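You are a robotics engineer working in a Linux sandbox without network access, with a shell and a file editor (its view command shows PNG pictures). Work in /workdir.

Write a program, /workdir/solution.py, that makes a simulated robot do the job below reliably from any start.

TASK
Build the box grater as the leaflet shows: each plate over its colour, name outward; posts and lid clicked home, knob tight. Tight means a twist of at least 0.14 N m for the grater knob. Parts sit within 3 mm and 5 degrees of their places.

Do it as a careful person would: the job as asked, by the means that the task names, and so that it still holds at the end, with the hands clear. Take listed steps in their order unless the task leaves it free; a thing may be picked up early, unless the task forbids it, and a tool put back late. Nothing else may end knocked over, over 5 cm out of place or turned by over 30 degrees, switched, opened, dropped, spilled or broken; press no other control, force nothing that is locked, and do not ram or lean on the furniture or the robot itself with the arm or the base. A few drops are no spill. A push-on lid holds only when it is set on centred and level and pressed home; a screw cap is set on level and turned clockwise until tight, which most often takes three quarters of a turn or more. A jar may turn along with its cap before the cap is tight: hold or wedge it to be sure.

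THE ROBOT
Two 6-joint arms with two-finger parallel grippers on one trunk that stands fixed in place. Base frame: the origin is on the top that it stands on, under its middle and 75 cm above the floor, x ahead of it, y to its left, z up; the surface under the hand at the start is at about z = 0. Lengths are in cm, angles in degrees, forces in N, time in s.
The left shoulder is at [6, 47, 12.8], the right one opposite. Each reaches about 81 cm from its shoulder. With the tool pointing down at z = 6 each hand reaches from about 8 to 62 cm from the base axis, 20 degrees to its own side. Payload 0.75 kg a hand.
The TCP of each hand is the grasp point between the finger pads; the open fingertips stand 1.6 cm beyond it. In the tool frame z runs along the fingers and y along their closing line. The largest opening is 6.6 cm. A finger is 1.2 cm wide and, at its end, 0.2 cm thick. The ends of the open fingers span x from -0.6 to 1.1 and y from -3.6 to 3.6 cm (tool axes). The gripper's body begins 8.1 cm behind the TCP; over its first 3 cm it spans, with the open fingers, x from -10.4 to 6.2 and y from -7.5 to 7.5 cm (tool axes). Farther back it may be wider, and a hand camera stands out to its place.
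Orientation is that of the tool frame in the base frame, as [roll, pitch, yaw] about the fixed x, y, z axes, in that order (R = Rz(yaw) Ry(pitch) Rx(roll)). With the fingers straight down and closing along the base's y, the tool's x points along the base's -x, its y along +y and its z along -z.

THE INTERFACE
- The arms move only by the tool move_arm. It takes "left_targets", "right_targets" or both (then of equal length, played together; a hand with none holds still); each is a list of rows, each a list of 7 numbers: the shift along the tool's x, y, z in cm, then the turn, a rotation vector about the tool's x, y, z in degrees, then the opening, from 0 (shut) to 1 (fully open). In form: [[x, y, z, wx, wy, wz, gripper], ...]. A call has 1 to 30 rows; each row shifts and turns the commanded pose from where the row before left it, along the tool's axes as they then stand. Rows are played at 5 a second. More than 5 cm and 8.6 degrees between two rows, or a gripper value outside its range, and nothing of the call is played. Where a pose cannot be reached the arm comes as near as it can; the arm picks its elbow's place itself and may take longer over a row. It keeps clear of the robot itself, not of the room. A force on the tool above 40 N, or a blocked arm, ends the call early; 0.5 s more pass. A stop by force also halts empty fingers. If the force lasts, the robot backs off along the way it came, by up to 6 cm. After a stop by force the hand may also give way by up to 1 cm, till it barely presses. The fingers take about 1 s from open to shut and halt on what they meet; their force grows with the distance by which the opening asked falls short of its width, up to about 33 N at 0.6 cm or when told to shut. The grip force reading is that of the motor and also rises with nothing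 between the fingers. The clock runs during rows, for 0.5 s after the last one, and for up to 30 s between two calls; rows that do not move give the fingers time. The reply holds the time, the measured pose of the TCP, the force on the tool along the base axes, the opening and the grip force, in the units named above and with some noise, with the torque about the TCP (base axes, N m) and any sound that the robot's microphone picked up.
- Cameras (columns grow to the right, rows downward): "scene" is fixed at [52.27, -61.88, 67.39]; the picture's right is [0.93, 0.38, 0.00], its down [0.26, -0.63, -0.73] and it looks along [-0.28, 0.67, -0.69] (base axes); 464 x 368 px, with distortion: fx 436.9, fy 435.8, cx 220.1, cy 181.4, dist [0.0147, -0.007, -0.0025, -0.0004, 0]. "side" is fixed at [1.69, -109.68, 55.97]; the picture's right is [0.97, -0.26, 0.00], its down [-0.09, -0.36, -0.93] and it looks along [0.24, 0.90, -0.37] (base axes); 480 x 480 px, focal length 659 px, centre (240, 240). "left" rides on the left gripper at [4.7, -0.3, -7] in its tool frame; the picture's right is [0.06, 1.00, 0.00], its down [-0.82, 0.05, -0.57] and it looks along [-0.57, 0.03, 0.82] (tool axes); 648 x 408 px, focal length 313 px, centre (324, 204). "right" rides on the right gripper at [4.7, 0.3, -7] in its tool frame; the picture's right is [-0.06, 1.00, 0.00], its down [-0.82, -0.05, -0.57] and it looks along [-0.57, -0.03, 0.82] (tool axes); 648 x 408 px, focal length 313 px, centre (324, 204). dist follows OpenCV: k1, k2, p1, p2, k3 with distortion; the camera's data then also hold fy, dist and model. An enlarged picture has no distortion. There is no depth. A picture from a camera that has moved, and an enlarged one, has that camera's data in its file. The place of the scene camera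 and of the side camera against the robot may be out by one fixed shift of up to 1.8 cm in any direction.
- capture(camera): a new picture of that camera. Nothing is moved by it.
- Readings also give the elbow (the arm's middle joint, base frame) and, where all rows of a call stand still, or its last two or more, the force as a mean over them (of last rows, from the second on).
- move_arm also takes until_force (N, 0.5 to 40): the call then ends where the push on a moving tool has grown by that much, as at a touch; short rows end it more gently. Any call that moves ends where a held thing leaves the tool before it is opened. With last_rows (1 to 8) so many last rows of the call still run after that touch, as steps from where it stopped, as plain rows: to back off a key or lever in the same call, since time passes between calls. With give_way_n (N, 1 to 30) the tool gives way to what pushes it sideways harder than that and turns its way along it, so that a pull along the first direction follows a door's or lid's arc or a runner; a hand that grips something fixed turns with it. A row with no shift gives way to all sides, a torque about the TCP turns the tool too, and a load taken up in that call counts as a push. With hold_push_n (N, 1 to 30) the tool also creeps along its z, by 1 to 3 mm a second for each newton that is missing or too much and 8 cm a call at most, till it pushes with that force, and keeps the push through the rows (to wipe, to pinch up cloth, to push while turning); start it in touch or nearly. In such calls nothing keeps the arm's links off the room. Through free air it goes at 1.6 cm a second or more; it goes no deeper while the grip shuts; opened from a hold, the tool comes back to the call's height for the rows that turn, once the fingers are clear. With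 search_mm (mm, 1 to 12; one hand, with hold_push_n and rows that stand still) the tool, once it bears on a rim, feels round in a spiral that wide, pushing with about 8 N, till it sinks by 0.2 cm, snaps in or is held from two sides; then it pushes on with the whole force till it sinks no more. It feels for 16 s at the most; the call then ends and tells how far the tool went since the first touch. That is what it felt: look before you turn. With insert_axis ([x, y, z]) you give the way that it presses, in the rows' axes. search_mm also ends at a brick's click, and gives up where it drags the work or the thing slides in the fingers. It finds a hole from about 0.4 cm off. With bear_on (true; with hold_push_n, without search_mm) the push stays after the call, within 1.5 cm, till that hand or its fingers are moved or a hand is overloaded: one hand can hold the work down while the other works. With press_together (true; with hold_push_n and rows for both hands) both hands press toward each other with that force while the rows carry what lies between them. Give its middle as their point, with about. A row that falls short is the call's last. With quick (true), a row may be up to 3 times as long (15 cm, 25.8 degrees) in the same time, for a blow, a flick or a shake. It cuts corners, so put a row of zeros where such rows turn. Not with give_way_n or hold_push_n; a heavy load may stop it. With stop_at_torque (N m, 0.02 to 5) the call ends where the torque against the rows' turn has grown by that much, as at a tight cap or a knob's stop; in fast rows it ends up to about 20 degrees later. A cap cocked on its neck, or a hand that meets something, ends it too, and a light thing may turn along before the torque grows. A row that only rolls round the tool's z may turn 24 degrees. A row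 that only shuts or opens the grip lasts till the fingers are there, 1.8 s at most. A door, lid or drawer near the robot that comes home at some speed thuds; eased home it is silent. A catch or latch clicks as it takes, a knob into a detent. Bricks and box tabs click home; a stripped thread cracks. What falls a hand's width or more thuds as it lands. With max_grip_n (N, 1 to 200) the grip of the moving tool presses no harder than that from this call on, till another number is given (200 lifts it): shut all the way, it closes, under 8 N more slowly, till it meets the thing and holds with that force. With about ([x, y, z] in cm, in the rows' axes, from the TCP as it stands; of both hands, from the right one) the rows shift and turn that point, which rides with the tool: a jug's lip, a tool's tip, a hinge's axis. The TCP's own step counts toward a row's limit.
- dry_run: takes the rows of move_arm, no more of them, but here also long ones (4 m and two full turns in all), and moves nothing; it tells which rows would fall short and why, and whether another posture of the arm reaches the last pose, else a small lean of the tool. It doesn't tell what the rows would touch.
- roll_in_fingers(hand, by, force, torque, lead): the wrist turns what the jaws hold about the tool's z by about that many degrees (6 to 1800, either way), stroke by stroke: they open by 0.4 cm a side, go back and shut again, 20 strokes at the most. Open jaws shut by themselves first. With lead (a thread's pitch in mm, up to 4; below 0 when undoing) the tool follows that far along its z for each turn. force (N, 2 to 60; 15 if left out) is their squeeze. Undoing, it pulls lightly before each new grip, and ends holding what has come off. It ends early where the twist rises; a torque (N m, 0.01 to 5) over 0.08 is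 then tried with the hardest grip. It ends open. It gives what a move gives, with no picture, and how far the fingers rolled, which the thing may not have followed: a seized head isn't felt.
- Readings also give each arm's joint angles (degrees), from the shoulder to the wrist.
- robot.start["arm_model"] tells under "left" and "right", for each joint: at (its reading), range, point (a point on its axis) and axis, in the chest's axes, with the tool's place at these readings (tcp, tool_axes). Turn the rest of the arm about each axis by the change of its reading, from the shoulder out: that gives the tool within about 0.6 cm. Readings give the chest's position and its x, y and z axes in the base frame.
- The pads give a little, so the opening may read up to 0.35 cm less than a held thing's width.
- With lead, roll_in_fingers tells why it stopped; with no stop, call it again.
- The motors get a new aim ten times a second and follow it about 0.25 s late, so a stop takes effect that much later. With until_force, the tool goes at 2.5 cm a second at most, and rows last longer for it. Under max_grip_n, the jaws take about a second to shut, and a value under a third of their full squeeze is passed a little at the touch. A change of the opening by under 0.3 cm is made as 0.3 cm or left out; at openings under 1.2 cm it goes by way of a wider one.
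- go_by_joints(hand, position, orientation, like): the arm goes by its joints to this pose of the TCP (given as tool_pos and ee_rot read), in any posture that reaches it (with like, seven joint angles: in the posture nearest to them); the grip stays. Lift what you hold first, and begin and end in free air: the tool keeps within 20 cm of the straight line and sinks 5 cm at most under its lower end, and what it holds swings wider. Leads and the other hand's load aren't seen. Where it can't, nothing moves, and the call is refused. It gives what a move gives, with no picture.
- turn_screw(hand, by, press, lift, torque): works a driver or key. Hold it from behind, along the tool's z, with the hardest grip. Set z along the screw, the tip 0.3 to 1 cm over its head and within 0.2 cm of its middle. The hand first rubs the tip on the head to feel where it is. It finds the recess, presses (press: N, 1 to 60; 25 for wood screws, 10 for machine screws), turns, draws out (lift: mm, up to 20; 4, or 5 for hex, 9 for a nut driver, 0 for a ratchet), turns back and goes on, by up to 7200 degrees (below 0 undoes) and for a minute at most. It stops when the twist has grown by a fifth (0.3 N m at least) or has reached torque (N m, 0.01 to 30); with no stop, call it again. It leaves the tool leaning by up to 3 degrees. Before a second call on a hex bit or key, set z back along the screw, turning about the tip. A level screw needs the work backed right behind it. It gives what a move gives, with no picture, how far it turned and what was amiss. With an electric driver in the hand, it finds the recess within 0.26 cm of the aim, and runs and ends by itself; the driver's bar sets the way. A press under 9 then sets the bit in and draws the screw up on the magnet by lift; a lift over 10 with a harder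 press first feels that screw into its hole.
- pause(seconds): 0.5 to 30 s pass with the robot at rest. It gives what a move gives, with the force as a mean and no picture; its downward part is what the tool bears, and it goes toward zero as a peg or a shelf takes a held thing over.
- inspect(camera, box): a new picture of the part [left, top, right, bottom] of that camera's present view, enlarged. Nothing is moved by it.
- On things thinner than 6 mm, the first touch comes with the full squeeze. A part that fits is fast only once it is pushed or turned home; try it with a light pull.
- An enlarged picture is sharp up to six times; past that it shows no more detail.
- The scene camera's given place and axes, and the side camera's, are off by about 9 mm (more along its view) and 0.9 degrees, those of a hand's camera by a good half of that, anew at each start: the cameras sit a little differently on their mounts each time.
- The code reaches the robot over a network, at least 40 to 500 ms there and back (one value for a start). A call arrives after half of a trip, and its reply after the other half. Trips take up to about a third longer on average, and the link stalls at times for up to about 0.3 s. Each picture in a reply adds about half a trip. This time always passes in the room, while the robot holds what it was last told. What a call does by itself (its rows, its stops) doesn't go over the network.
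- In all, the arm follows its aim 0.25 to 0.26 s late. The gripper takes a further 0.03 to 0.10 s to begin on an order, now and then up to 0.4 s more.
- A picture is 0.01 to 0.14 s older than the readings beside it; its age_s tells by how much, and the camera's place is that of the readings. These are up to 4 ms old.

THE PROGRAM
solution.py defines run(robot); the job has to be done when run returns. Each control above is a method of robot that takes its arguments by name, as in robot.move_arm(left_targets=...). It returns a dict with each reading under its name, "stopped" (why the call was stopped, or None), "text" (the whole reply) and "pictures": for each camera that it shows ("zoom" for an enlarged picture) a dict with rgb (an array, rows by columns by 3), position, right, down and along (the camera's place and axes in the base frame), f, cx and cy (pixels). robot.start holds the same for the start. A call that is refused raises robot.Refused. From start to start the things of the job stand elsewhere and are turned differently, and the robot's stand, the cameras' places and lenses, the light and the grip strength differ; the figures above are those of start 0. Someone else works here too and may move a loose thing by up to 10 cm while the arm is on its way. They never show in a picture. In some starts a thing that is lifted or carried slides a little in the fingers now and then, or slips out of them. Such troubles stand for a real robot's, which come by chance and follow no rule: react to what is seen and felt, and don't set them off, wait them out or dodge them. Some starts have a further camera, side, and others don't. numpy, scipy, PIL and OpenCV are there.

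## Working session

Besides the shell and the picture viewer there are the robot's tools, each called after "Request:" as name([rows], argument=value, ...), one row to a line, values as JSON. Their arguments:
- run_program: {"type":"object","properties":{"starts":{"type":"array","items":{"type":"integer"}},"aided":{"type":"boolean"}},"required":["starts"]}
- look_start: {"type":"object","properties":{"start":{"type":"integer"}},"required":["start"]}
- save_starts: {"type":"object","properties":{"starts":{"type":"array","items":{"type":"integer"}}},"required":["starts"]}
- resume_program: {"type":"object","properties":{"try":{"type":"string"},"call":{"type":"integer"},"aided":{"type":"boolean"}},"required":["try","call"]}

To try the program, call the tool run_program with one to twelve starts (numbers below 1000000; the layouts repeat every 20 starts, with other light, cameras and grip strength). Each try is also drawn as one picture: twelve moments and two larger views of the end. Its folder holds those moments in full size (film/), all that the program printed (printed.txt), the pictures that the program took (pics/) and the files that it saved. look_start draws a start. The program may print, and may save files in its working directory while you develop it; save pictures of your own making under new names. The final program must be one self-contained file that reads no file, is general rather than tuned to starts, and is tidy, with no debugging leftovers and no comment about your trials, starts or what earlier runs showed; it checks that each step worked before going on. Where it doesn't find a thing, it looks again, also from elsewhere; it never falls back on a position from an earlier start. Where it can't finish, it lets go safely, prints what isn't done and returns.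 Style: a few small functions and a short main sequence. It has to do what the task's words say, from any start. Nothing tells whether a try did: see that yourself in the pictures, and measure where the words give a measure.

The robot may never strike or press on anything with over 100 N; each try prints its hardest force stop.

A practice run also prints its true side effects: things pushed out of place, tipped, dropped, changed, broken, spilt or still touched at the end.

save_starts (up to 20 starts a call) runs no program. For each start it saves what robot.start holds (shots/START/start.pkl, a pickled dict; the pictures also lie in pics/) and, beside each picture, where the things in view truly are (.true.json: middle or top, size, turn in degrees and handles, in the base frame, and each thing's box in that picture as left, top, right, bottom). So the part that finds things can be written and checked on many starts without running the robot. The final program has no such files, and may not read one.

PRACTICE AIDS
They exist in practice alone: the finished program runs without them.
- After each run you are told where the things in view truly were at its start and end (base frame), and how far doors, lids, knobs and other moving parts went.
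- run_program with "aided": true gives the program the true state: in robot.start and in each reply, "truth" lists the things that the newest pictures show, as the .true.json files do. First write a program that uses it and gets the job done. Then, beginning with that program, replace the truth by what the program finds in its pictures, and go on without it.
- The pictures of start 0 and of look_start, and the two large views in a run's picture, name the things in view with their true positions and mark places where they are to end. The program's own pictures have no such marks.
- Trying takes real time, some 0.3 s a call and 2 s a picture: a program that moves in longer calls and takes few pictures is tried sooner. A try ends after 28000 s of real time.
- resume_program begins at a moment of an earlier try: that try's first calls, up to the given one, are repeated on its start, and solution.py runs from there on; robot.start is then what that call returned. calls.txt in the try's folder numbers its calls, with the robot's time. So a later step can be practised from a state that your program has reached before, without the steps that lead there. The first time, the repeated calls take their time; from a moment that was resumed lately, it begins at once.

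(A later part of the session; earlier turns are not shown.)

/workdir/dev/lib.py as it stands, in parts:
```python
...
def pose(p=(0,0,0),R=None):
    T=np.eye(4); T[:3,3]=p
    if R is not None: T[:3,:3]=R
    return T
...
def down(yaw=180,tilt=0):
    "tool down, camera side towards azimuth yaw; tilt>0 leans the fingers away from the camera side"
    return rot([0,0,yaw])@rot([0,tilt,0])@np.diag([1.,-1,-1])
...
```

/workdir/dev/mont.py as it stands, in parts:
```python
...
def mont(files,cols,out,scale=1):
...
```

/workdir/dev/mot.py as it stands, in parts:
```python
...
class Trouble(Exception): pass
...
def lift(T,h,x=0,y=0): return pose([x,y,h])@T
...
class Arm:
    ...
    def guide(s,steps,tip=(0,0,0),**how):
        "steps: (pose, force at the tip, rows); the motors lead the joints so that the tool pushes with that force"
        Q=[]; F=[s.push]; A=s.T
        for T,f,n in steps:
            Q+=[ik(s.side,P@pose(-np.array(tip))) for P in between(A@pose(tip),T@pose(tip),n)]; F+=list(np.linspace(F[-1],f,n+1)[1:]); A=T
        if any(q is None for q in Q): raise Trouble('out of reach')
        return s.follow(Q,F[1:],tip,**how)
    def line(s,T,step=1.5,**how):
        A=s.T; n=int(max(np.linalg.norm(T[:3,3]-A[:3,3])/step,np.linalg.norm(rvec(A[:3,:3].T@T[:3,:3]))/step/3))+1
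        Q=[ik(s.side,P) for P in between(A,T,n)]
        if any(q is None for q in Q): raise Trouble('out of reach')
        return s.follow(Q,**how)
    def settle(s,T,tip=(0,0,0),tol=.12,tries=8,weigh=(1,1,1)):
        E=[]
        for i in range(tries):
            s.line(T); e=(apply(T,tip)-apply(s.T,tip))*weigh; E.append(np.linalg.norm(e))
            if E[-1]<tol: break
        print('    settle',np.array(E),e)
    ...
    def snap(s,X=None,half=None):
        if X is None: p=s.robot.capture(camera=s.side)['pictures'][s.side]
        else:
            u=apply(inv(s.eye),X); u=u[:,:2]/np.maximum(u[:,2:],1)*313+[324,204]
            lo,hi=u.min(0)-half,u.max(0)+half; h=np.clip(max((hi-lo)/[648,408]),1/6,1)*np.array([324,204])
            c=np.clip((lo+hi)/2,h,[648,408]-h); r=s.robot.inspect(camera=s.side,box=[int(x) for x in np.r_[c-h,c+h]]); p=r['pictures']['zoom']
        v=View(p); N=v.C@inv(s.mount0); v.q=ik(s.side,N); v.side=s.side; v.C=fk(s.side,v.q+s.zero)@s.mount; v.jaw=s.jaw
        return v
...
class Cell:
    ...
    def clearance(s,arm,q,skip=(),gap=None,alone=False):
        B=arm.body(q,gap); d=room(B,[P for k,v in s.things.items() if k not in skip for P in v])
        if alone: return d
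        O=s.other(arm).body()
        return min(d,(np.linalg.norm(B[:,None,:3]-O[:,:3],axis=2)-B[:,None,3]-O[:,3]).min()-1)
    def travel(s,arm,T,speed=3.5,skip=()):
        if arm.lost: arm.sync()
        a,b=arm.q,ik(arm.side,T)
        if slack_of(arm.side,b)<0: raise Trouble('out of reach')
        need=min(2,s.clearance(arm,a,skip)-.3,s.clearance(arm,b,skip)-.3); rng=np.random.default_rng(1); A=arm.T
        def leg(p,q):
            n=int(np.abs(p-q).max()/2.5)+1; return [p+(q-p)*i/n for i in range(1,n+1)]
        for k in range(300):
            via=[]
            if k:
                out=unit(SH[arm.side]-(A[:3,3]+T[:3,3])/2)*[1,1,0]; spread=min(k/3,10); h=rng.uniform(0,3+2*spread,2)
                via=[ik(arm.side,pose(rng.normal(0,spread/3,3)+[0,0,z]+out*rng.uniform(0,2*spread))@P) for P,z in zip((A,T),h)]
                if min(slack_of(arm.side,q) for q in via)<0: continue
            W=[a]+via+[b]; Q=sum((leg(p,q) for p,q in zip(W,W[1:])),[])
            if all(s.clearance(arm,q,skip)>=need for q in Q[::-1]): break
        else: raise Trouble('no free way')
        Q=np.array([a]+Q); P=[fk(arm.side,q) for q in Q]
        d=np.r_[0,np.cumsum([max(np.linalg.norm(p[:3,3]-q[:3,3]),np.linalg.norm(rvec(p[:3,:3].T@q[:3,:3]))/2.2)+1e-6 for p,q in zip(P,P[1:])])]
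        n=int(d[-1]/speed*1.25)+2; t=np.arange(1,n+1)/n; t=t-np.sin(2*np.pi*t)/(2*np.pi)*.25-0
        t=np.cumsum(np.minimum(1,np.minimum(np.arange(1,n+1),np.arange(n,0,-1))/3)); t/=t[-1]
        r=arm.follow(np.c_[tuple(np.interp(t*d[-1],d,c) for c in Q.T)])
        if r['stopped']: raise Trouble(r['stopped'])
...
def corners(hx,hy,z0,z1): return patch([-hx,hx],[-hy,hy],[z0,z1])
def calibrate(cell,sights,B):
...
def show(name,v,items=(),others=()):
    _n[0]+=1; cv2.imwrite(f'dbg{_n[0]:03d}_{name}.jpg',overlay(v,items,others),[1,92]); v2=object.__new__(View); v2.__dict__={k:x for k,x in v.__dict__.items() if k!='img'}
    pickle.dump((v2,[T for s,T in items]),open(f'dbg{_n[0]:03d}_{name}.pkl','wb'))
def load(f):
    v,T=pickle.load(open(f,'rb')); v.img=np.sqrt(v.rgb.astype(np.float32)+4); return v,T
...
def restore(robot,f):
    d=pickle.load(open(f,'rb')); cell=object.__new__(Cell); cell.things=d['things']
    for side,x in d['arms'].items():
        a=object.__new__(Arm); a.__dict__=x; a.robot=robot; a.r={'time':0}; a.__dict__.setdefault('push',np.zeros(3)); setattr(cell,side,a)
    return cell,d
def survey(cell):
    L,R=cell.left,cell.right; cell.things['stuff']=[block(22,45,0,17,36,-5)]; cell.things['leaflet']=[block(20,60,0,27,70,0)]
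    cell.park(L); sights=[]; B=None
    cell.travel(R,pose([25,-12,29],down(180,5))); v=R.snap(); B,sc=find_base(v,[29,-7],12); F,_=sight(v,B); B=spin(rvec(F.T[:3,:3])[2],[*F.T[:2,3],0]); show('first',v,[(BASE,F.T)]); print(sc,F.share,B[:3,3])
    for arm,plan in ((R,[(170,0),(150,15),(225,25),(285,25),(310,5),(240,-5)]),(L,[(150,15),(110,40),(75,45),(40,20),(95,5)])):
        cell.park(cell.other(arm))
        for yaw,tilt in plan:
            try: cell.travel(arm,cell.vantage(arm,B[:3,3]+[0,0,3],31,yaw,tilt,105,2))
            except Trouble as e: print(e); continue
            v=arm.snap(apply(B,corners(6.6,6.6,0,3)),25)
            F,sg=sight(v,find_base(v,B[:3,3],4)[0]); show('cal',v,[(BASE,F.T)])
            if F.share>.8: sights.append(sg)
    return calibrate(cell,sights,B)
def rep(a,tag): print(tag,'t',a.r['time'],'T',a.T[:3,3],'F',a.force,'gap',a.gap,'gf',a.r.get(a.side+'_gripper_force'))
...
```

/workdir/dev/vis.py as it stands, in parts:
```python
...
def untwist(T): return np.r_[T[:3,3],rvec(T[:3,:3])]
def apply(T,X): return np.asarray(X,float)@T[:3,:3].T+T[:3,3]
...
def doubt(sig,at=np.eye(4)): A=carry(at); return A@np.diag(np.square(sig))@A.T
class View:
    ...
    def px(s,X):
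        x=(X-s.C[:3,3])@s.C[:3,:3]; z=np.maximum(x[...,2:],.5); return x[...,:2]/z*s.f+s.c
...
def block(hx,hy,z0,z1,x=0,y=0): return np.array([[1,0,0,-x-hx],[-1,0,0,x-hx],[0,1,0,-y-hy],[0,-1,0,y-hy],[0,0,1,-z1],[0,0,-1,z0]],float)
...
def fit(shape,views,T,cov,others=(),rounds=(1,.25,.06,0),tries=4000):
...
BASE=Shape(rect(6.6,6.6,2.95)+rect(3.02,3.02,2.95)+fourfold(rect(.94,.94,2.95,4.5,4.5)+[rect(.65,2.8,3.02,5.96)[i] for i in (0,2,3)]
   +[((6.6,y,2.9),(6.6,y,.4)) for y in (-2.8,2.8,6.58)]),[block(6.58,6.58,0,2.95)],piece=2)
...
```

Request:
run_program(starts=[1])

```text
start 1: the program crashed; ended at 62 s after 30 calls; force stops 1, the hardest at 54 N; side effects: none; picture: runs/020_start1/film.png
truly, at the start (base frame, cm): grater base middle [31.0, -12.0, 1.5], turned -90.0 degrees; coarse grating plate middle [38.5, -30.5, 7.3], turned -92.0 degrees; medium grating plate middle [26.5, -30.0, 7.3], turned -92.0 degrees; fine grating plate middle [44.5, -30.8, 7.3], turned -92.0 degrees; zest grating plate middle [32.5, -30.3, 7.3], turned -92.0 degrees; grooved post middle [43.0, 17.1, 8.8], turned -90.0 degrees; grooved post middle [43.0, 12.1, 8.8], turned -90.0 degrees; grooved post middle [43.0, 7.1, 8.8], turned -90.0 degrees; grooved post middle [43.0, 2.1, 8.8], turned -90.0 degrees; grater lid middle [31.3, 15.0, 3.0], turned -171.0 degrees; grater knob middle [43.7, 29.5, 1.9], turned -2.0 degrees; grater frame board middle [34.5, 9.6, 1.4], turned -90.0 degrees; grater plate board middle [35.6, -34.4, 1.4], turned -92.0 degrees; grater leaflet middle [61.6, -14.1, 13.3], turned -89.0 degrees; checked towel middle [64.1, 35.4, 1.9], its own corners [[60.2, 45.6, 0.1], [54.9, 36.1, 0.1], [71.9, 30.1, 1.0], [72.2, 33.5, 0.1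]], 22% lying open
truly, at the end (base frame, cm): grater base middle [31.0, -12.0, 1.5], turned -90.0 degrees; coarse grating plate middle [38.5, -30.5, 7.3], turned -92.0 degrees; medium grating plate middle [26.5, -30.0, 7.3], turned -92.0 degrees; fine grating plate middle [44.5, -30.8, 7.3], turned -92.0 degrees; zest grating plate middle [32.5, -30.3, 7.3], turned -92.0 degrees; grooved post middle [43.4, 16.5, 8.9], turned -90.0 degrees; grooved post middle [43.1, 11.5, 8.8], turned -90.0 degrees; grooved post middle [43.0, 6.8, 8.8], turned -90.0 degrees; grooved post middle [43.0, 1.7, 8.8], turned -90.0 degrees; grater lid middle [31.4, 15.5, 3.0], turned -171.0 degrees; grater knob middle [43.7, 29.5, 1.9], turned -2.0 degrees; grater frame board middle [34.5, 9.5, 1.4], turned -90.0 degrees; grater plate board middle [35.6, -34.4, 1.4], turned -92.0 degrees; checked towel middle [64.1, 35.4, 1.9], its own corners [[60.2, 45.6, 0.1], [54.9, 36.1, 0.1], [71.9, 30.1, 1.0], [72.2, 33.5, 0.1]], 22% lying open; grater leaflet middle [61.6, -14.1, 13.3], turned -89.0 degrees
0.7953456338246664 1.0 [ 31.38 -12.23   0.  ]
cal [ 0.28 -0.23  0.64 -0.46 -1.12  2.16 -0.05  0.62  0.63 -0.22 -0.23 -0.2 ] [ 0.76  0.05  0.11 -1.79 -0.47 -2.3   0.18 -0.32 -1.42  0.53 -0.17 -0.19] [ 30.91 -12.07   0.07] [1.2  1.   1.47 0.89 1.32 0.99 0.74 0.9  0.52 0.45 0.86]
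STATE s1 time 55.9
   ! ['stops so far: 1, the hardest at 54 N', 'stopped in row 17 (left hand): the force on the tool passed its limit at 54 N (the readings are from after the stop); the commanded pose is now the measured one']
Traceback (most recent call last):
  File "solution.py", line 10, in run
    cell.travel(L,lift(G,2,0,6)); print(L.T[:3,3]-lift(G,2,0,6)[:3,3])
    ~~~~~~~~~~~^^^^^^^^^^^^^^^^^
  File "/workdir/dev/mot.py", line 124, in travel
    if r['stopped']: raise Trouble(r['stopped'])
                     ^^^^^^^^^^^^^^^^^^^^^^^^^^^
mot.Trouble: stopped in row 17 (left hand): the force on the tool passed its limit at 54 N (the readings are from after the stop); the commanded pose is now the measured one
```

```bash
cd /workdir; python3 - <<'E'
import sys; sys.path.insert(0,'/workdir/dev')
from mot import *
cell,d=restore(None,'runs/020_start1/s1.pkl'); L=cell.left; L.jaw=.7
G=lift(pose([42.95,16.95,6.3],down(90,50)),2,0,6)
print(L.q,ik('left',G),cell.clearance(L,L.q),cell.clearance(L,ik('left',G)))
def follow(Q,**k):
    for q in Q: print(q,fk('left',q)[:3,3],round(cell.clearance(L,q),1))
    return {'stopped':None}
L.follow=follow; cell.travel(L,G)
E
```

```text
[ 62.09  32.07  43.03   5.26  90.4  -20.17] [  13.31   16.97  111.39   62.11   57.51 -115.21] 7.7462342361580125 -0.7500000000000027
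[ 62.15  32.07  41.16   5.26  92.26 -19.94] [29.92 -2.2  24.45] 7.9
[ 62.28  32.07  37.42   5.27  95.97 -19.48] [29.53 -1.7  26.31] 9.0
[ 62.47  32.08  31.8    5.29 101.55 -18.78] [28.85 -0.74 29.01] 10.5
[ 59.74  30.67  34.85   8.24 101.15 -23.8 ] [29.9   0.46 28.74] 10.2
[ 55.44  28.52  42.49  12.77  97.6  -31.86] [31.72  1.93 26.96] 8.3
[ 51.11  26.34  50.19  17.33  94.01 -40.  ] [33.33  3.66 25.2 ] 6.4
[ 46.73  24.14  57.98  21.94  90.39 -48.23] [34.71  5.6  23.48] 4.7
[ 42.32  21.92  65.84  26.6   86.74 -56.53] [35.87  7.72 21.8 ] 2.9
[ 37.87  19.69  73.75  31.29  83.06 -64.88] [36.82  9.99 20.18] 2.0
[ 33.42  17.45  81.67  35.98  79.38 -73.25] [37.55 12.36 18.6 ] 0.9
[ 28.98  15.23  89.56  40.65  75.71 -81.58] [38.07 14.82 17.07] -0.4
[ 24.6   13.03  97.35  45.27  72.08 -89.82] [38.37 17.33 15.56] -0.9
[ 20.3   10.87 105.    49.8   68.53 -97.89] [38.44 19.86 14.06] 0.2
[  16.11    8.76  112.46   54.22   65.06 -105.78] [38.26 22.39 12.57] 2.5
[  12.04    6.72  119.7    58.51   61.69 -113.43] [37.81 24.88 11.07] 3.8
[   9.95    7.04  122.55   61.41   59.22 -117.94] [38.21 26.05  9.88] 3.4
[  11.63   12.01  116.97   61.76   58.36 -116.57] [40.66 24.56  9.19] 1.5
[  12.75   15.31  113.25   61.99   57.79 -115.66] [42.2  23.5   8.62] -0.0
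[  13.31   16.97  111.39   62.11   57.51 -115.21] [42.95 22.95  8.3 ] -0.8
```

View /workdir/runs/020_start1/film.png

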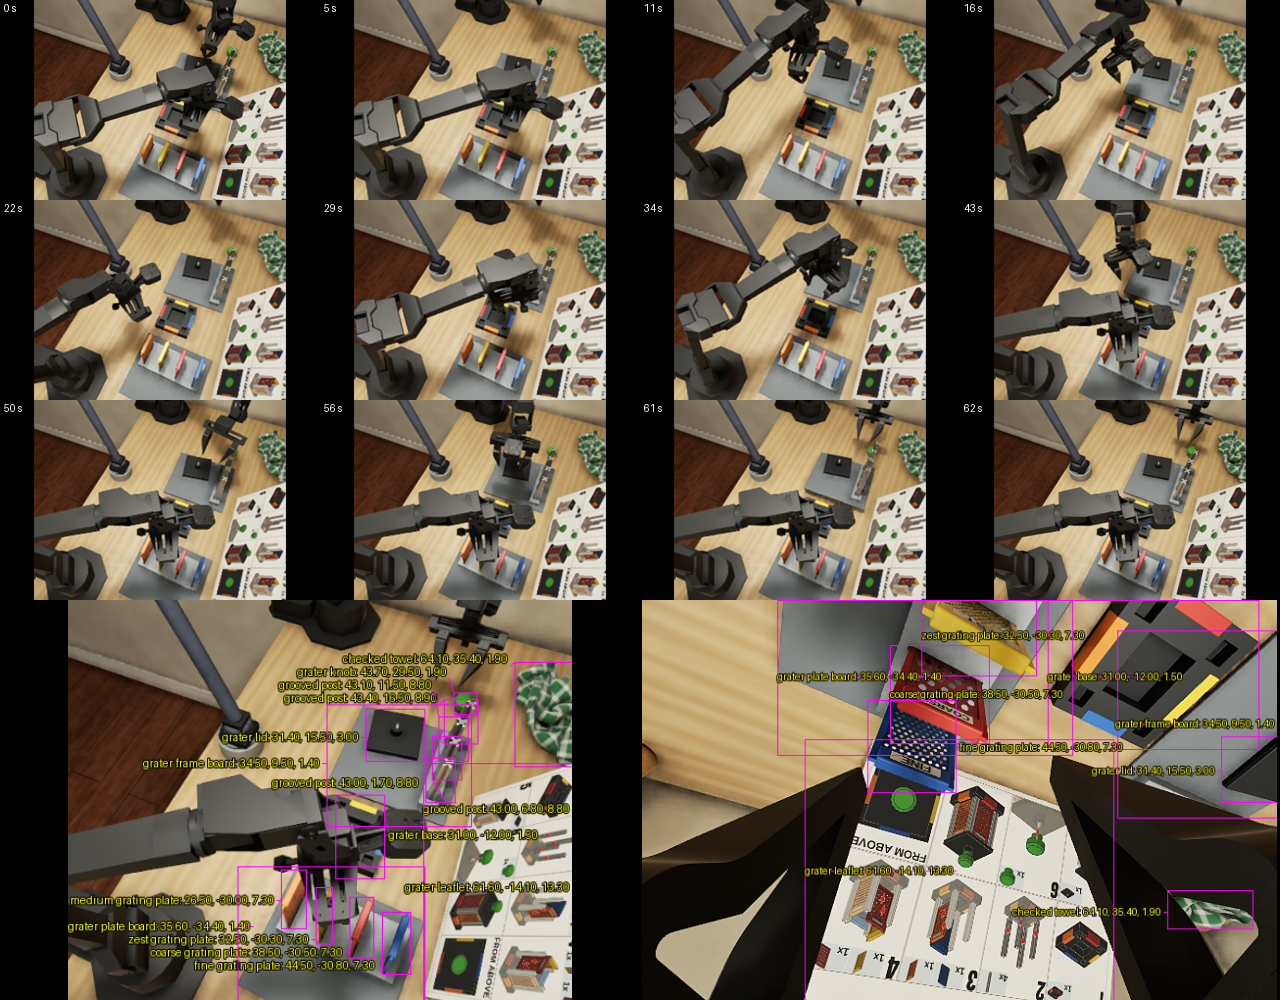

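```bash
cd /workdir; python3 - <<'E'
s=open('dev/mot.py').read()
s=s.replace("need=min(2,s.clearance(arm,a,skip)-.3,s.clearance(arm,b,skip)-.3); rng","ca,cb=s.clearance(arm,a,skip),s.clearance(arm,b,skip)\n        if cb<0: raise Trouble('no room there')\n        need=lambda q:min(2,ca-.3+abs(q-a).max()/6,cb-.3+abs(q-b).max()/6); rng")
s=s.replace("if all(s.clearance(arm,q,skip)>=need for q in Q[::-1]): break","if all(s.clearance(arm,q,skip)>=need(q) for q in Q[::-1]): break")
s=s.replace("cell.things['leaflet']=[block(20,60,0,27,70,0)]","cell.things['leaflet']=[block(20,60,0,27,70,0)]")
s=s.replace("    return calibrate(cell,sights,B)","    cell.things['leaflet']=[np.r_[block(30,60,0,27,70,0),[[-.81,0,.59,.81*(B[0,3]+17.5)]]]]\n    return calibrate(cell,sights,B)")
open('dev/mot.py','w').write(s)
E
```

```text
(no output)
```

Request:
run_program(starts=[1])

```text
start 1: the program ran to its end; ended at 119 s after 59 calls; force stops 0; side effects: gr post0 is still touched; picture: runs/021_start1/film.png
truly, at the start (base frame, cm): grater base middle [31.0, -12.0, 1.5], turned -90.0 degrees; coarse grating plate middle [38.5, -30.5, 7.3], turned -92.0 degrees; medium grating plate middle [26.5, -30.0, 7.3], turned -92.0 degrees; fine grating plate middle [44.5, -30.8, 7.3], turned -92.0 degrees; zest grating plate middle [32.5, -30.3, 7.3], turned -92.0 degrees; grooved post middle [43.0, 17.1, 8.8], turned -90.0 degrees; grooved post middle [43.0, 12.1, 8.8], turned -90.0 degrees; grooved post middle [43.0, 7.1, 8.8], turned -90.0 degrees; grooved post middle [43.0, 2.1, 8.8], turned -90.0 degrees; grater lid middle [31.3, 15.0, 3.0], turned -171.0 degrees; grater knob middle [43.7, 29.5, 1.9], turned -2.0 degrees; grater frame board middle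 [34.5, 9.6, 1.4], turned -90.0 degrees; grater plate board middle [35.6, -34.4, 1.4], turned -92.0 degrees; grater leaflet middle [61.6, -14.1, 13.3], turned -89.0 degrees; checked towel middle [64.1, 35.4, 1.9], its own corners [[60.2, 45.6, 0.1], [54.9, 36.1, 0.1], [71.9, 30.1, 1.0], [72.2, 33.5, 0.1]], 22% lying open
truly, at the end (base frame, cm): grater base middle [31.0, -12.0, 1.5], turned -90.0 degrees; coarse grating plate middle [38.5, -30.5, 7.3], turned -92.0 degrees; medium grating plate middle [26.5, -30.0, 7.3], turned -92.0 degrees; fine grating plate middle [44.5, -30.8, 7.3], turned -92.0 degrees; zest grating plate middle [32.5, -30.3, 7.3], turned -92.0 degrees; grooved post middle [26.6, -16.4, 12.1], turned -90.0 degrees; grooved post middle [43.0, 12.1, 8.8], turned -90.0 degrees; grooved post middle [43.0, 7.1, 8.8], turned -90.0 degrees; grooved post middle [43.0, 2.1, 8.8], turned -90.0 degrees; grater lid middle [31.3, 15.0, 3.0], turned -171.0 degrees; grater knob middle [43.7, 29.5, 1.9], turned -2.0 degrees; grater plate board middle [35.6, -34.4, 1.4], turned -92.0 degrees; grater frame board middle [34.5, 9.6, 1.4], turned -90.0 degrees; grater leaflet middle [61.6, -14.1, 13.3], turned -89.0 degrees
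0.803957739935981 1.0 [ 31.39 -12.2    0.  ]
cal [ 0.27 -0.18  0.59 -0.45 -1.13  2.13 -0.02  0.65  0.64 -0.2  -0.24 -0.21] [ 0.66  0.05  0.11 -1.77 -0.47 -2.39  0.17 -0.32 -1.42  0.53 -0.15 -0.17] [ 30.95 -12.11   0.05] [1.4  0.96 1.86 1.27 1.02 0.71 0.68 0.93 0.51 0.48 0.48]
STATE s1 time 55.7
[ 0.04  0.02 -0.02]
    settle [0.1] [-0.01  0.01  0.09]
up t 70.1 T [42.93 17.03 10.19] F [ 1.7 -1.  -1.3] gap 1.71 gf 26.0
[ 0.09  0.08 -0.08]
    settle [0.13 0.07] [-0.04  0.05 -0.04]
    settle [0.21 0.07] [ 0.07 -0.02 -0.01]
    settle [0.25 0.17 0.1 ] [ 0.05 -0.09 -0.01]
    settle [0.11] [-0.05 -0.08 -0.06]
    settle [0.16 0.11] [0.08 0.05 0.07]
    settle [0.09] [ 0.01 -0.05  0.08]
    settle [0.14 0.15 0.07] [ 0.05 -0.01  0.04]
    settle [0.11] [-0.05 -0.1   0.02]
    settle [0.32 0.12 0.1 ] [-0.05  0.04  0.08]
    settle [0.22 0.18 0.04] [-0.01  0.01 -0.04]
[-0.05 -0.19  0.01  0.3   0.18 -0.3 ] [-0.01  0.02 -0.09 -0.05  0.09 -0.02]
STATE s2 time 118.7
```

```bash
cd /workdir; cat > solution.py <<'E'
import sys; sys.path.insert(0,'/workdir/dev')
from mot import *
def run(robot):
    cell,d=restore(robot,'/workdir/runs/021_start1/s2.pkl'); L,R=cell.left,cell.right; B=d['B']; H=d['H']
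    c=np.array([.9,-.9,0]); u=np.sign(c); tip=apply(H,c); Z=np.zeros(3)
    def at(S,gap,z,a): return S@pose(c+u*(.05-gap)+[0,0,z],rot([-u[1]*a,u[0]*a,0]))@pose(-c)@inv(H)
    def base(B):
        v=R.snap(apply(B,corners(6.6,6.6,0,3)),10); F=fit(BASE,[v],B,doubt([.3,.3,.05,.1,.1,2])); show('obs',v,[(BASE,F.T)]); print('base',untwist(F.T),F.share); return F.T
    B0=Bs=base(B)
    for off in ((.15,.15),(-.15,.15),(-.15,-.15),(.15,-.15),(0,0)):
        S0=B@inv(B0)@Bs@pose([-4.5,-4.5,3]); S=S0@pose([*off,0])
        L.settle(at(S,.3,.4,7),tip,.15); 
        L.guide([(at(S,.3,-.25,7),Z,4)],tip); print(off,'dip',apply(inv(S0)@L.T,tip)-c)
        L.guide([(at(S,-.15,-.4,7),u*.5,4)],tip); print(' slid',apply(inv(S0)@L.T,tip)-c)
        L.guide([(at(S,-.05,-.7,2),u*.3+[0,0,-1],4),(at(S,0.05,-1.2,0),[0,0,-1],4)],tip); print(' in',untwist(inv(S0)@L.T@H))
        if off==(0,0): break
        L.guide([(lift(L.T,.1),Z,2),(lift(L.T,2),Z,8)],tip); Bs=base(Bs)
    T=L.T
    for f in (3,6,10,15,20,25):
        L.guide([(lift(S0,-1.6)@inv(H),[0,0,-f],3)],H[:3,3]); print(f,untwist(inv(S0)@L.T@H),L.force)
    L.guide([(L.T,Z,3)],tip); base(Bs)
E
```

```text
(no output)
```

Request:
resume_program(try="021_start1", call=59)

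```text
start 1: the program ran to its end; ended at 207 s after 42 calls; force stops 0; side effects: gr post0 is still touched; picture: runs/022_start1/film.png
truly, at the start (base frame, cm): grater base middle [31.0, -12.0, 1.5], turned -90.0 degrees; coarse grating plate middle [38.5, -30.5, 7.3], turned -92.0 degrees; medium grating plate middle [26.5, -30.0, 7.3], turned -92.0 degrees; fine grating plate middle [44.5, -30.8, 7.3], turned -92.0 degrees; zest grating plate middle [32.5, -30.3, 7.3], turned -92.0 degrees; grooved post middle [43.0, 17.1, 8.8], turned -90.0 degrees; grooved post middle [43.0, 12.1, 8.8], turned -90.0 degrees; grooved post middle [43.0, 7.1, 8.8], turned -90.0 degrees; grooved post middle [43.0, 2.1, 8.8], turned -90.0 degrees; grater lid middle [31.3, 15.0, 3.0], turned -171.0 degrees; grater knob middle [43.7, 29.5, 1.9], turned -2.0 degrees; grater frame board middle [34.5, 9.6, 1.4], turned -90.0 degrees; grater plate board middle [35.6, -34.4, 1.4], turned -92.0 degrees; grater leaflet middle [61.6, -14.1, 13.3], turned -89.0 degrees; checked towel middle [64.1, 35.4, 1.9], its own corners [[60.2, 45.6, 0.1], [54.9, 36.1, 0.1], [71.9, 30.1, 1.0], [72.2, 33.5, 0.1]], 22% lying open
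truly, at the end (base frame, cm): grater base middle [31.1, -11.9, 1.5], turned -90.0 degrees; coarse grating plate middle [38.5, -30.5, 7.3], turned -92.0 degrees; medium grating plate middle [26.5, -30.0, 7.3], turned -92.0 degrees; fine grating plate middle [44.5, -30.8, 7.3], turned -92.0 degrees; zest grating plate middle [32.5, -30.3, 7.3], turned -92.0 degrees; grooved post middle [26.6, -16.5, 9.4], turned -89.0 degrees; grooved post middle [43.0, 12.1, 8.8], turned -90.0 degrees; grooved post middle [43.0, 7.1, 8.8], turned -90.0 degrees; grooved post middle [43.0, 2.1, 8.8], turned -90.0 degrees; grater lid middle [31.3, 15.0, 3.0], turned -171.0 degrees; grater knob middle [43.7, 29.5, 1.9], turned -2.0 degrees; grater plate board middle [35.6, -34.4, 1.4], turned -92.0 degrees; grater frame board middle [34.5, 9.6, 1.4], turned -90.0 degrees; grater leaflet middle [61.6, -14.1, 13.3], turned -89.0 degrees
base [ 30.98 -12.06   0.02   0.04   0.05   0.02] 0.7340425531914894
    settle [0.3  0.11] [ 0.08 -0.04  0.06]
(0.15, 0.15) dip [-0.18  0.5  -0.13]
 slid [ 0.68 -0.04 -0.05]
 in [ 0.67 -0.08  0.03 -1.26 -0.64  0.29]
base [ 30.97 -12.08   0.02   0.05   0.14  -0.01] 0.7127659574468085
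    settle [0.24 0.24 0.12] [ 0.06  0.08 -0.07]
(-0.15, 0.15) dip [-0.41  0.36  0.  ]
 slid [ 0.17 -0.14 -0.08]
 in [-0.11 -0.   -0.68 -0.55 -0.2   0.12]
base [ 30.96 -12.     0.02   0.06   0.16  -0.53] 0.6702127659574468
    settle [0.04] [-0.   -0.04  0.01]
(-0.15, -0.15) dip [-0.53  0.06  0.04]
 slid [ 0.22 -0.56 -0.08]
 in [ 0.18 -0.5   0.03 -1.19 -0.69  0.16]
base [ 30.94 -12.04   0.03   0.08   0.2   -0.14] 0.723404255319149
    settle [0.31 0.09] [ 0.04 -0.07 -0.04]
(0.15, -0.15) dip [-0.13 -0.04 -0.41]
 slid [ 0.16 -0.37 -0.35]
 in [ 0.05 -0.33 -1.24 -0.27 -0.15  0.  ]
base [ 30.95 -12.06   0.03   0.08   0.23   0.36] 0.6808510638297872
    settle [0.17 0.12] [ 0.08  0.08 -0.02]
(0, 0) dip [-0.29  0.32 -0.27]
 slid [ 0.29 -0.31 -0.16]
 in [ 0.06 -0.27 -0.74 -0.69 -0.22 -0.03]
3 [ 0.04 -0.17 -1.47 -0.29 -0.25  0.17] [ 2.8 -5.7  1.6]
6 [ 0.03 -0.14 -1.49 -0.28 -0.32 -0.15] [ 0.1 -1.3  3.3]
10 [ 0.03 -0.12 -1.51 -0.28 -0.19  0.19] [ 2.6 -4.7  6.3]
15 [ 0.01 -0.08 -1.52 -0.35  0.07 -0.  ] [-1.   1.7 13. ]
   ! ['heard: snap']
20 [ 0.    0.01 -1.6   0.13  0.12  0.02] [-0.8  2.8 17.2]
25 [-0.   -0.01 -1.62 -0.27  0.07  0.49] [ 0.8 -1.6 19.4]
base [ 31.02 -12.     0.     0.05   0.28   0.51] 0.6808510638297872
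```

```bash
cd /workdir; cat > solution.py <<'E'
import sys; sys.path.insert(0,'/workdir/dev')
from mot import *
def run(robot):
    cell,d=restore(robot,'/workdir/runs/021_start1/s2.pkl'); L,R=cell.left,cell.right; B=d['B']; H=d['H']
    c=np.array([.9,-.9,0]); u=np.sign(c); tip=apply(H,c); Z=np.zeros(3); D=np.array([0,0,-1.])
    def at(S,gap,z,a): return S@pose(c+u*(.05-gap)+[0,0,z],rot([-u[1]*a,u[0]*a,0]))@pose(-c)@inv(H)
    def base(B):
        v=R.snap(apply(B,corners(6.6,6.6,0,3)),10); F=fit(BASE,[v],B,doubt([.3,.3,.05,.1,.1,2])); show('obs',v,[(BASE,F.T)]); return F.T
    B0=Bs=base(B)
    for off in ((.15,.15),(-.15,.15),(-.15,-.15),(.15,-.15),(0,0))*2:
        S0=B@inv(B0)@Bs@pose([-4.5,-4.5,3]); S=S0@pose([*off,0])
        L.settle(at(S,.35,.3,12),tip,.2); 
        L.guide([(at(S,.35,-.3,12),D*1.5,4)],tip,rest=False); a=apply(inv(S0)@L.T,tip)-c
        L.guide([(at(S,-.15,-.45,12),u*1+D,5)],tip,rest=False); b=apply(inv(S0)@L.T,tip)-c
        L.guide([(at(S,-.05,-.7,3),u*.7+D*1.5,5),(at(S,0.05,-1.5,0),D*2,4)],tip,rest=False); print(off,a,b,untwist(inv(S0)@L.T@H))
        L.guide([(lift(L.T,.1),Z,2),(lift(L.T,2),Z,8)],tip); Bs=base(Bs)
    print(untwist(Bs))
E
```

```text
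(no output)
```

Request:
resume_program(try="021_start1", call=59)

```text
start 1: the program ran to its end; ended at 276 s after 74 calls; force stops 0; side effects: gr post0 is still touched; picture: runs/023_start1/film.png
truly, at the start (base frame, cm): grater base middle [31.0, -12.0, 1.5], turned -90.0 degrees; coarse grating plate middle [38.5, -30.5, 7.3], turned -92.0 degrees; medium grating plate middle [26.5, -30.0, 7.3], turned -92.0 degrees; fine grating plate middle [44.5, -30.8, 7.3], turned -92.0 degrees; zest grating plate middle [32.5, -30.3, 7.3], turned -92.0 degrees; grooved post middle [43.0, 17.1, 8.8], turned -90.0 degrees; grooved post middle [43.0, 12.1, 8.8], turned -90.0 degrees; grooved post middle [43.0, 7.1, 8.8], turned -90.0 degrees; grooved post middle [43.0, 2.1, 8.8], turned -90.0 degrees; grater lid middle [31.3, 15.0, 3.0], turned -171.0 degrees; grater knob middle [43.7, 29.5, 1.9], turned -2.0 degrees; grater frame board middle [34.5, 9.6, 1.4], turned -90.0 degrees; grater plate board middle [35.6, -34.4, 1.4], turned -92.0 degrees; grater leaflet middle [61.6, -14.1, 13.3], turned -89.0 degrees; checked towel middle [64.1, 35.4, 1.9], its own corners [[60.2, 45.6, 0.1], [54.9, 36.1, 0.1], [71.9, 30.1, 1.0], [72.2, 33.5, 0.1]], 22% lying open
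truly, at the end (base frame, cm): grater base middle [30.5, -10.9, 1.5], turned -88.0 degrees; coarse grating plate middle [38.5, -30.5, 7.3], turned -92.0 degrees; medium grating plate middle [26.5, -30.0, 7.3], turned -92.0 degrees; fine grating plate middle [44.5, -30.8, 7.3], turned -92.0 degrees; zest grating plate middle [32.5, -30.3, 7.3], turned -92.0 degrees; grooved post middle [26.1, -16.6, 12.5], turned -89.0 degrees; grooved post middle [43.0, 12.1, 8.8], turned -90.0 degrees; grooved post middle [43.0, 7.1, 8.8], turned -90.0 degrees; grooved post middle [43.0, 2.1, 8.8], turned -90.0 degrees; grater lid middle [31.3, 15.0, 3.0], turned -171.0 degrees; grater knob middle [43.7, 29.5, 1.9], turned -2.0 degrees; grater plate board middle [35.6, -34.4, 1.4], turned -92.0 degrees; grater frame board middle [34.5, 9.6, 1.4], turned -90.0 degrees; grater leaflet middle [61.6, -14.1, 13.3], turned -89.0 degrees
    settle [0.3  0.27 0.17] [ 0.05 -0.13 -0.1 ]
(0.15, 0.15) [-0.1   0.44 -0.35] [ 0.05 -0.04 -0.45] [-0.04 -0.07 -1.45 -0.22 -0.   -0.15]
    settle [0.57 0.21 0.3  0.1 ] [ 0.09 -0.01 -0.04]
(-0.15, 0.15) [-0.45  0.33 -0.42] [-0.04 -0.04 -0.53] [-0.09 -0.18 -0.77 -0.98 -0.65  0.23]
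    settle [0.16] [ 0.01 -0.07 -0.14]
(-0.15, -0.15) [-0.49  0.2  -0.44] [-0.07 -0.24 -0.65] [-0.02 -0.41 -0.9  -0.71 -0.53  0.11]
    settle [0.11] [ 0.09 -0.07  0.02]
(0.15, -0.15) [-0.13  0.07 -0.46] [ 0.04 -0.36 -0.73] [ 0.08 -0.52 -0.93 -0.82 -0.17 -0.09]
    settle [0.27 0.33 0.16] [-0.01  0.15 -0.07]
(0, 0) [-0.38  0.42 -0.58] [-0.18 -0.22 -0.72] [-0.3  -0.22 -1.06 -0.46 -0.05 -0.1 ]
    settle [0.38 0.19] [0.12 0.02 0.14]
(0.15, 0.15) [-0.29  0.41 -0.45] [-0.01 -0.18 -0.67] [-0.03 -0.18 -0.96 -0.73 -0.22 -0.2 ]
    settle [0.12] [0.06 0.03 0.1 ]
(-0.15, 0.15) [-0.62  0.47 -0.42] [-0.04  0.08 -0.54] [-0.01 -0.31 -0.18 -1.27 -0.38  0.45]
    settle [0.35 0.49 0.13] [ 0.06 -0.05 -0.11]
(-0.15, -0.15) [-0.49  0.21 -0.53] [ 0.03 -0.16 -0.61] [ 0.09 -0.53 -0.2  -1.38 -0.13  0.57]
    settle [0.17] [ 0.15  0.09 -0.03]
(0.15, -0.15) [-0.29  0.22 -0.58] [-0.03 -0.28 -0.71] [ 0.1  -0.55 -0.26 -1.3   0.14  0.05]
    settle [0.23 0.36 0.35 0.12] [-0.08  0.09  0.02]
(0, 0) [-0.33  0.36 -0.5 ] [-0.06 -0.08 -0.66] [ 0.08 -0.48 -0.28 -1.27 -0.31  0.1 ]
[ 30.43 -10.99   0.04   0.19   0.29   1.56]
```

```bash
cd /workdir; cat > dev/t8.py <<'E'
import sys; sys.path.insert(0,'/workdir/dev')
from mot import *; from mont import mont
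cell,d=restore(None,'/workdir/runs/021_start1/s2.pkl'); L=cell.left
def finger(g,s):
    return np.array([(x,s*(g+y),z) for z,x0,x1,w in ((1.6,-.6,1.1,.25),(-3,-1.5,1.8,1.6),(-6.5,-2.0,2.6,3.2)) for x in (x0,x1) for y in (0,w)])
def draw(v,T,g):
    im=np.ascontiguousarray((255*(v.rgb[...,::-1]/255.)**.6).astype(np.uint8))
    for s in (-1,1):
        u=v.px(apply(T,finger(g,s)))
        for a,b in [(i,i+4) for i in range(8)]+[(k+i,k+j) for k in (0,4,8) for i,j in ((0,1),(1,3),(3,2),(2,0))]:
            cv2.line(im,tuple(u[a].astype(int)),tuple(u[b].astype(int)),(0,255,0),1,cv2.LINE_AA)
    return im
import glob
ims=[]
v,_=load(sorted(glob.glob('/workdir/runs/021_start1/*obs.pkl'))[-1]); ims.append(draw(v,L.T,.9))
v,_=load('/workdir/runs/022_start1/dbg001_obs.pkl'); ims.append(draw(v,L.T,.9))
for f,g in (('dbg003_grip',.9),('dbg002_at',2.3)):
    v,_=load(f'/workdir/runs/011_start1/{f}.pkl'); ims.append(draw(v,v.C@inv(L.mount),g))
mont(ims,2,'/workdir/dev/m1.png')
E
python3 dev/t8.py
```

```text
(no output)
```

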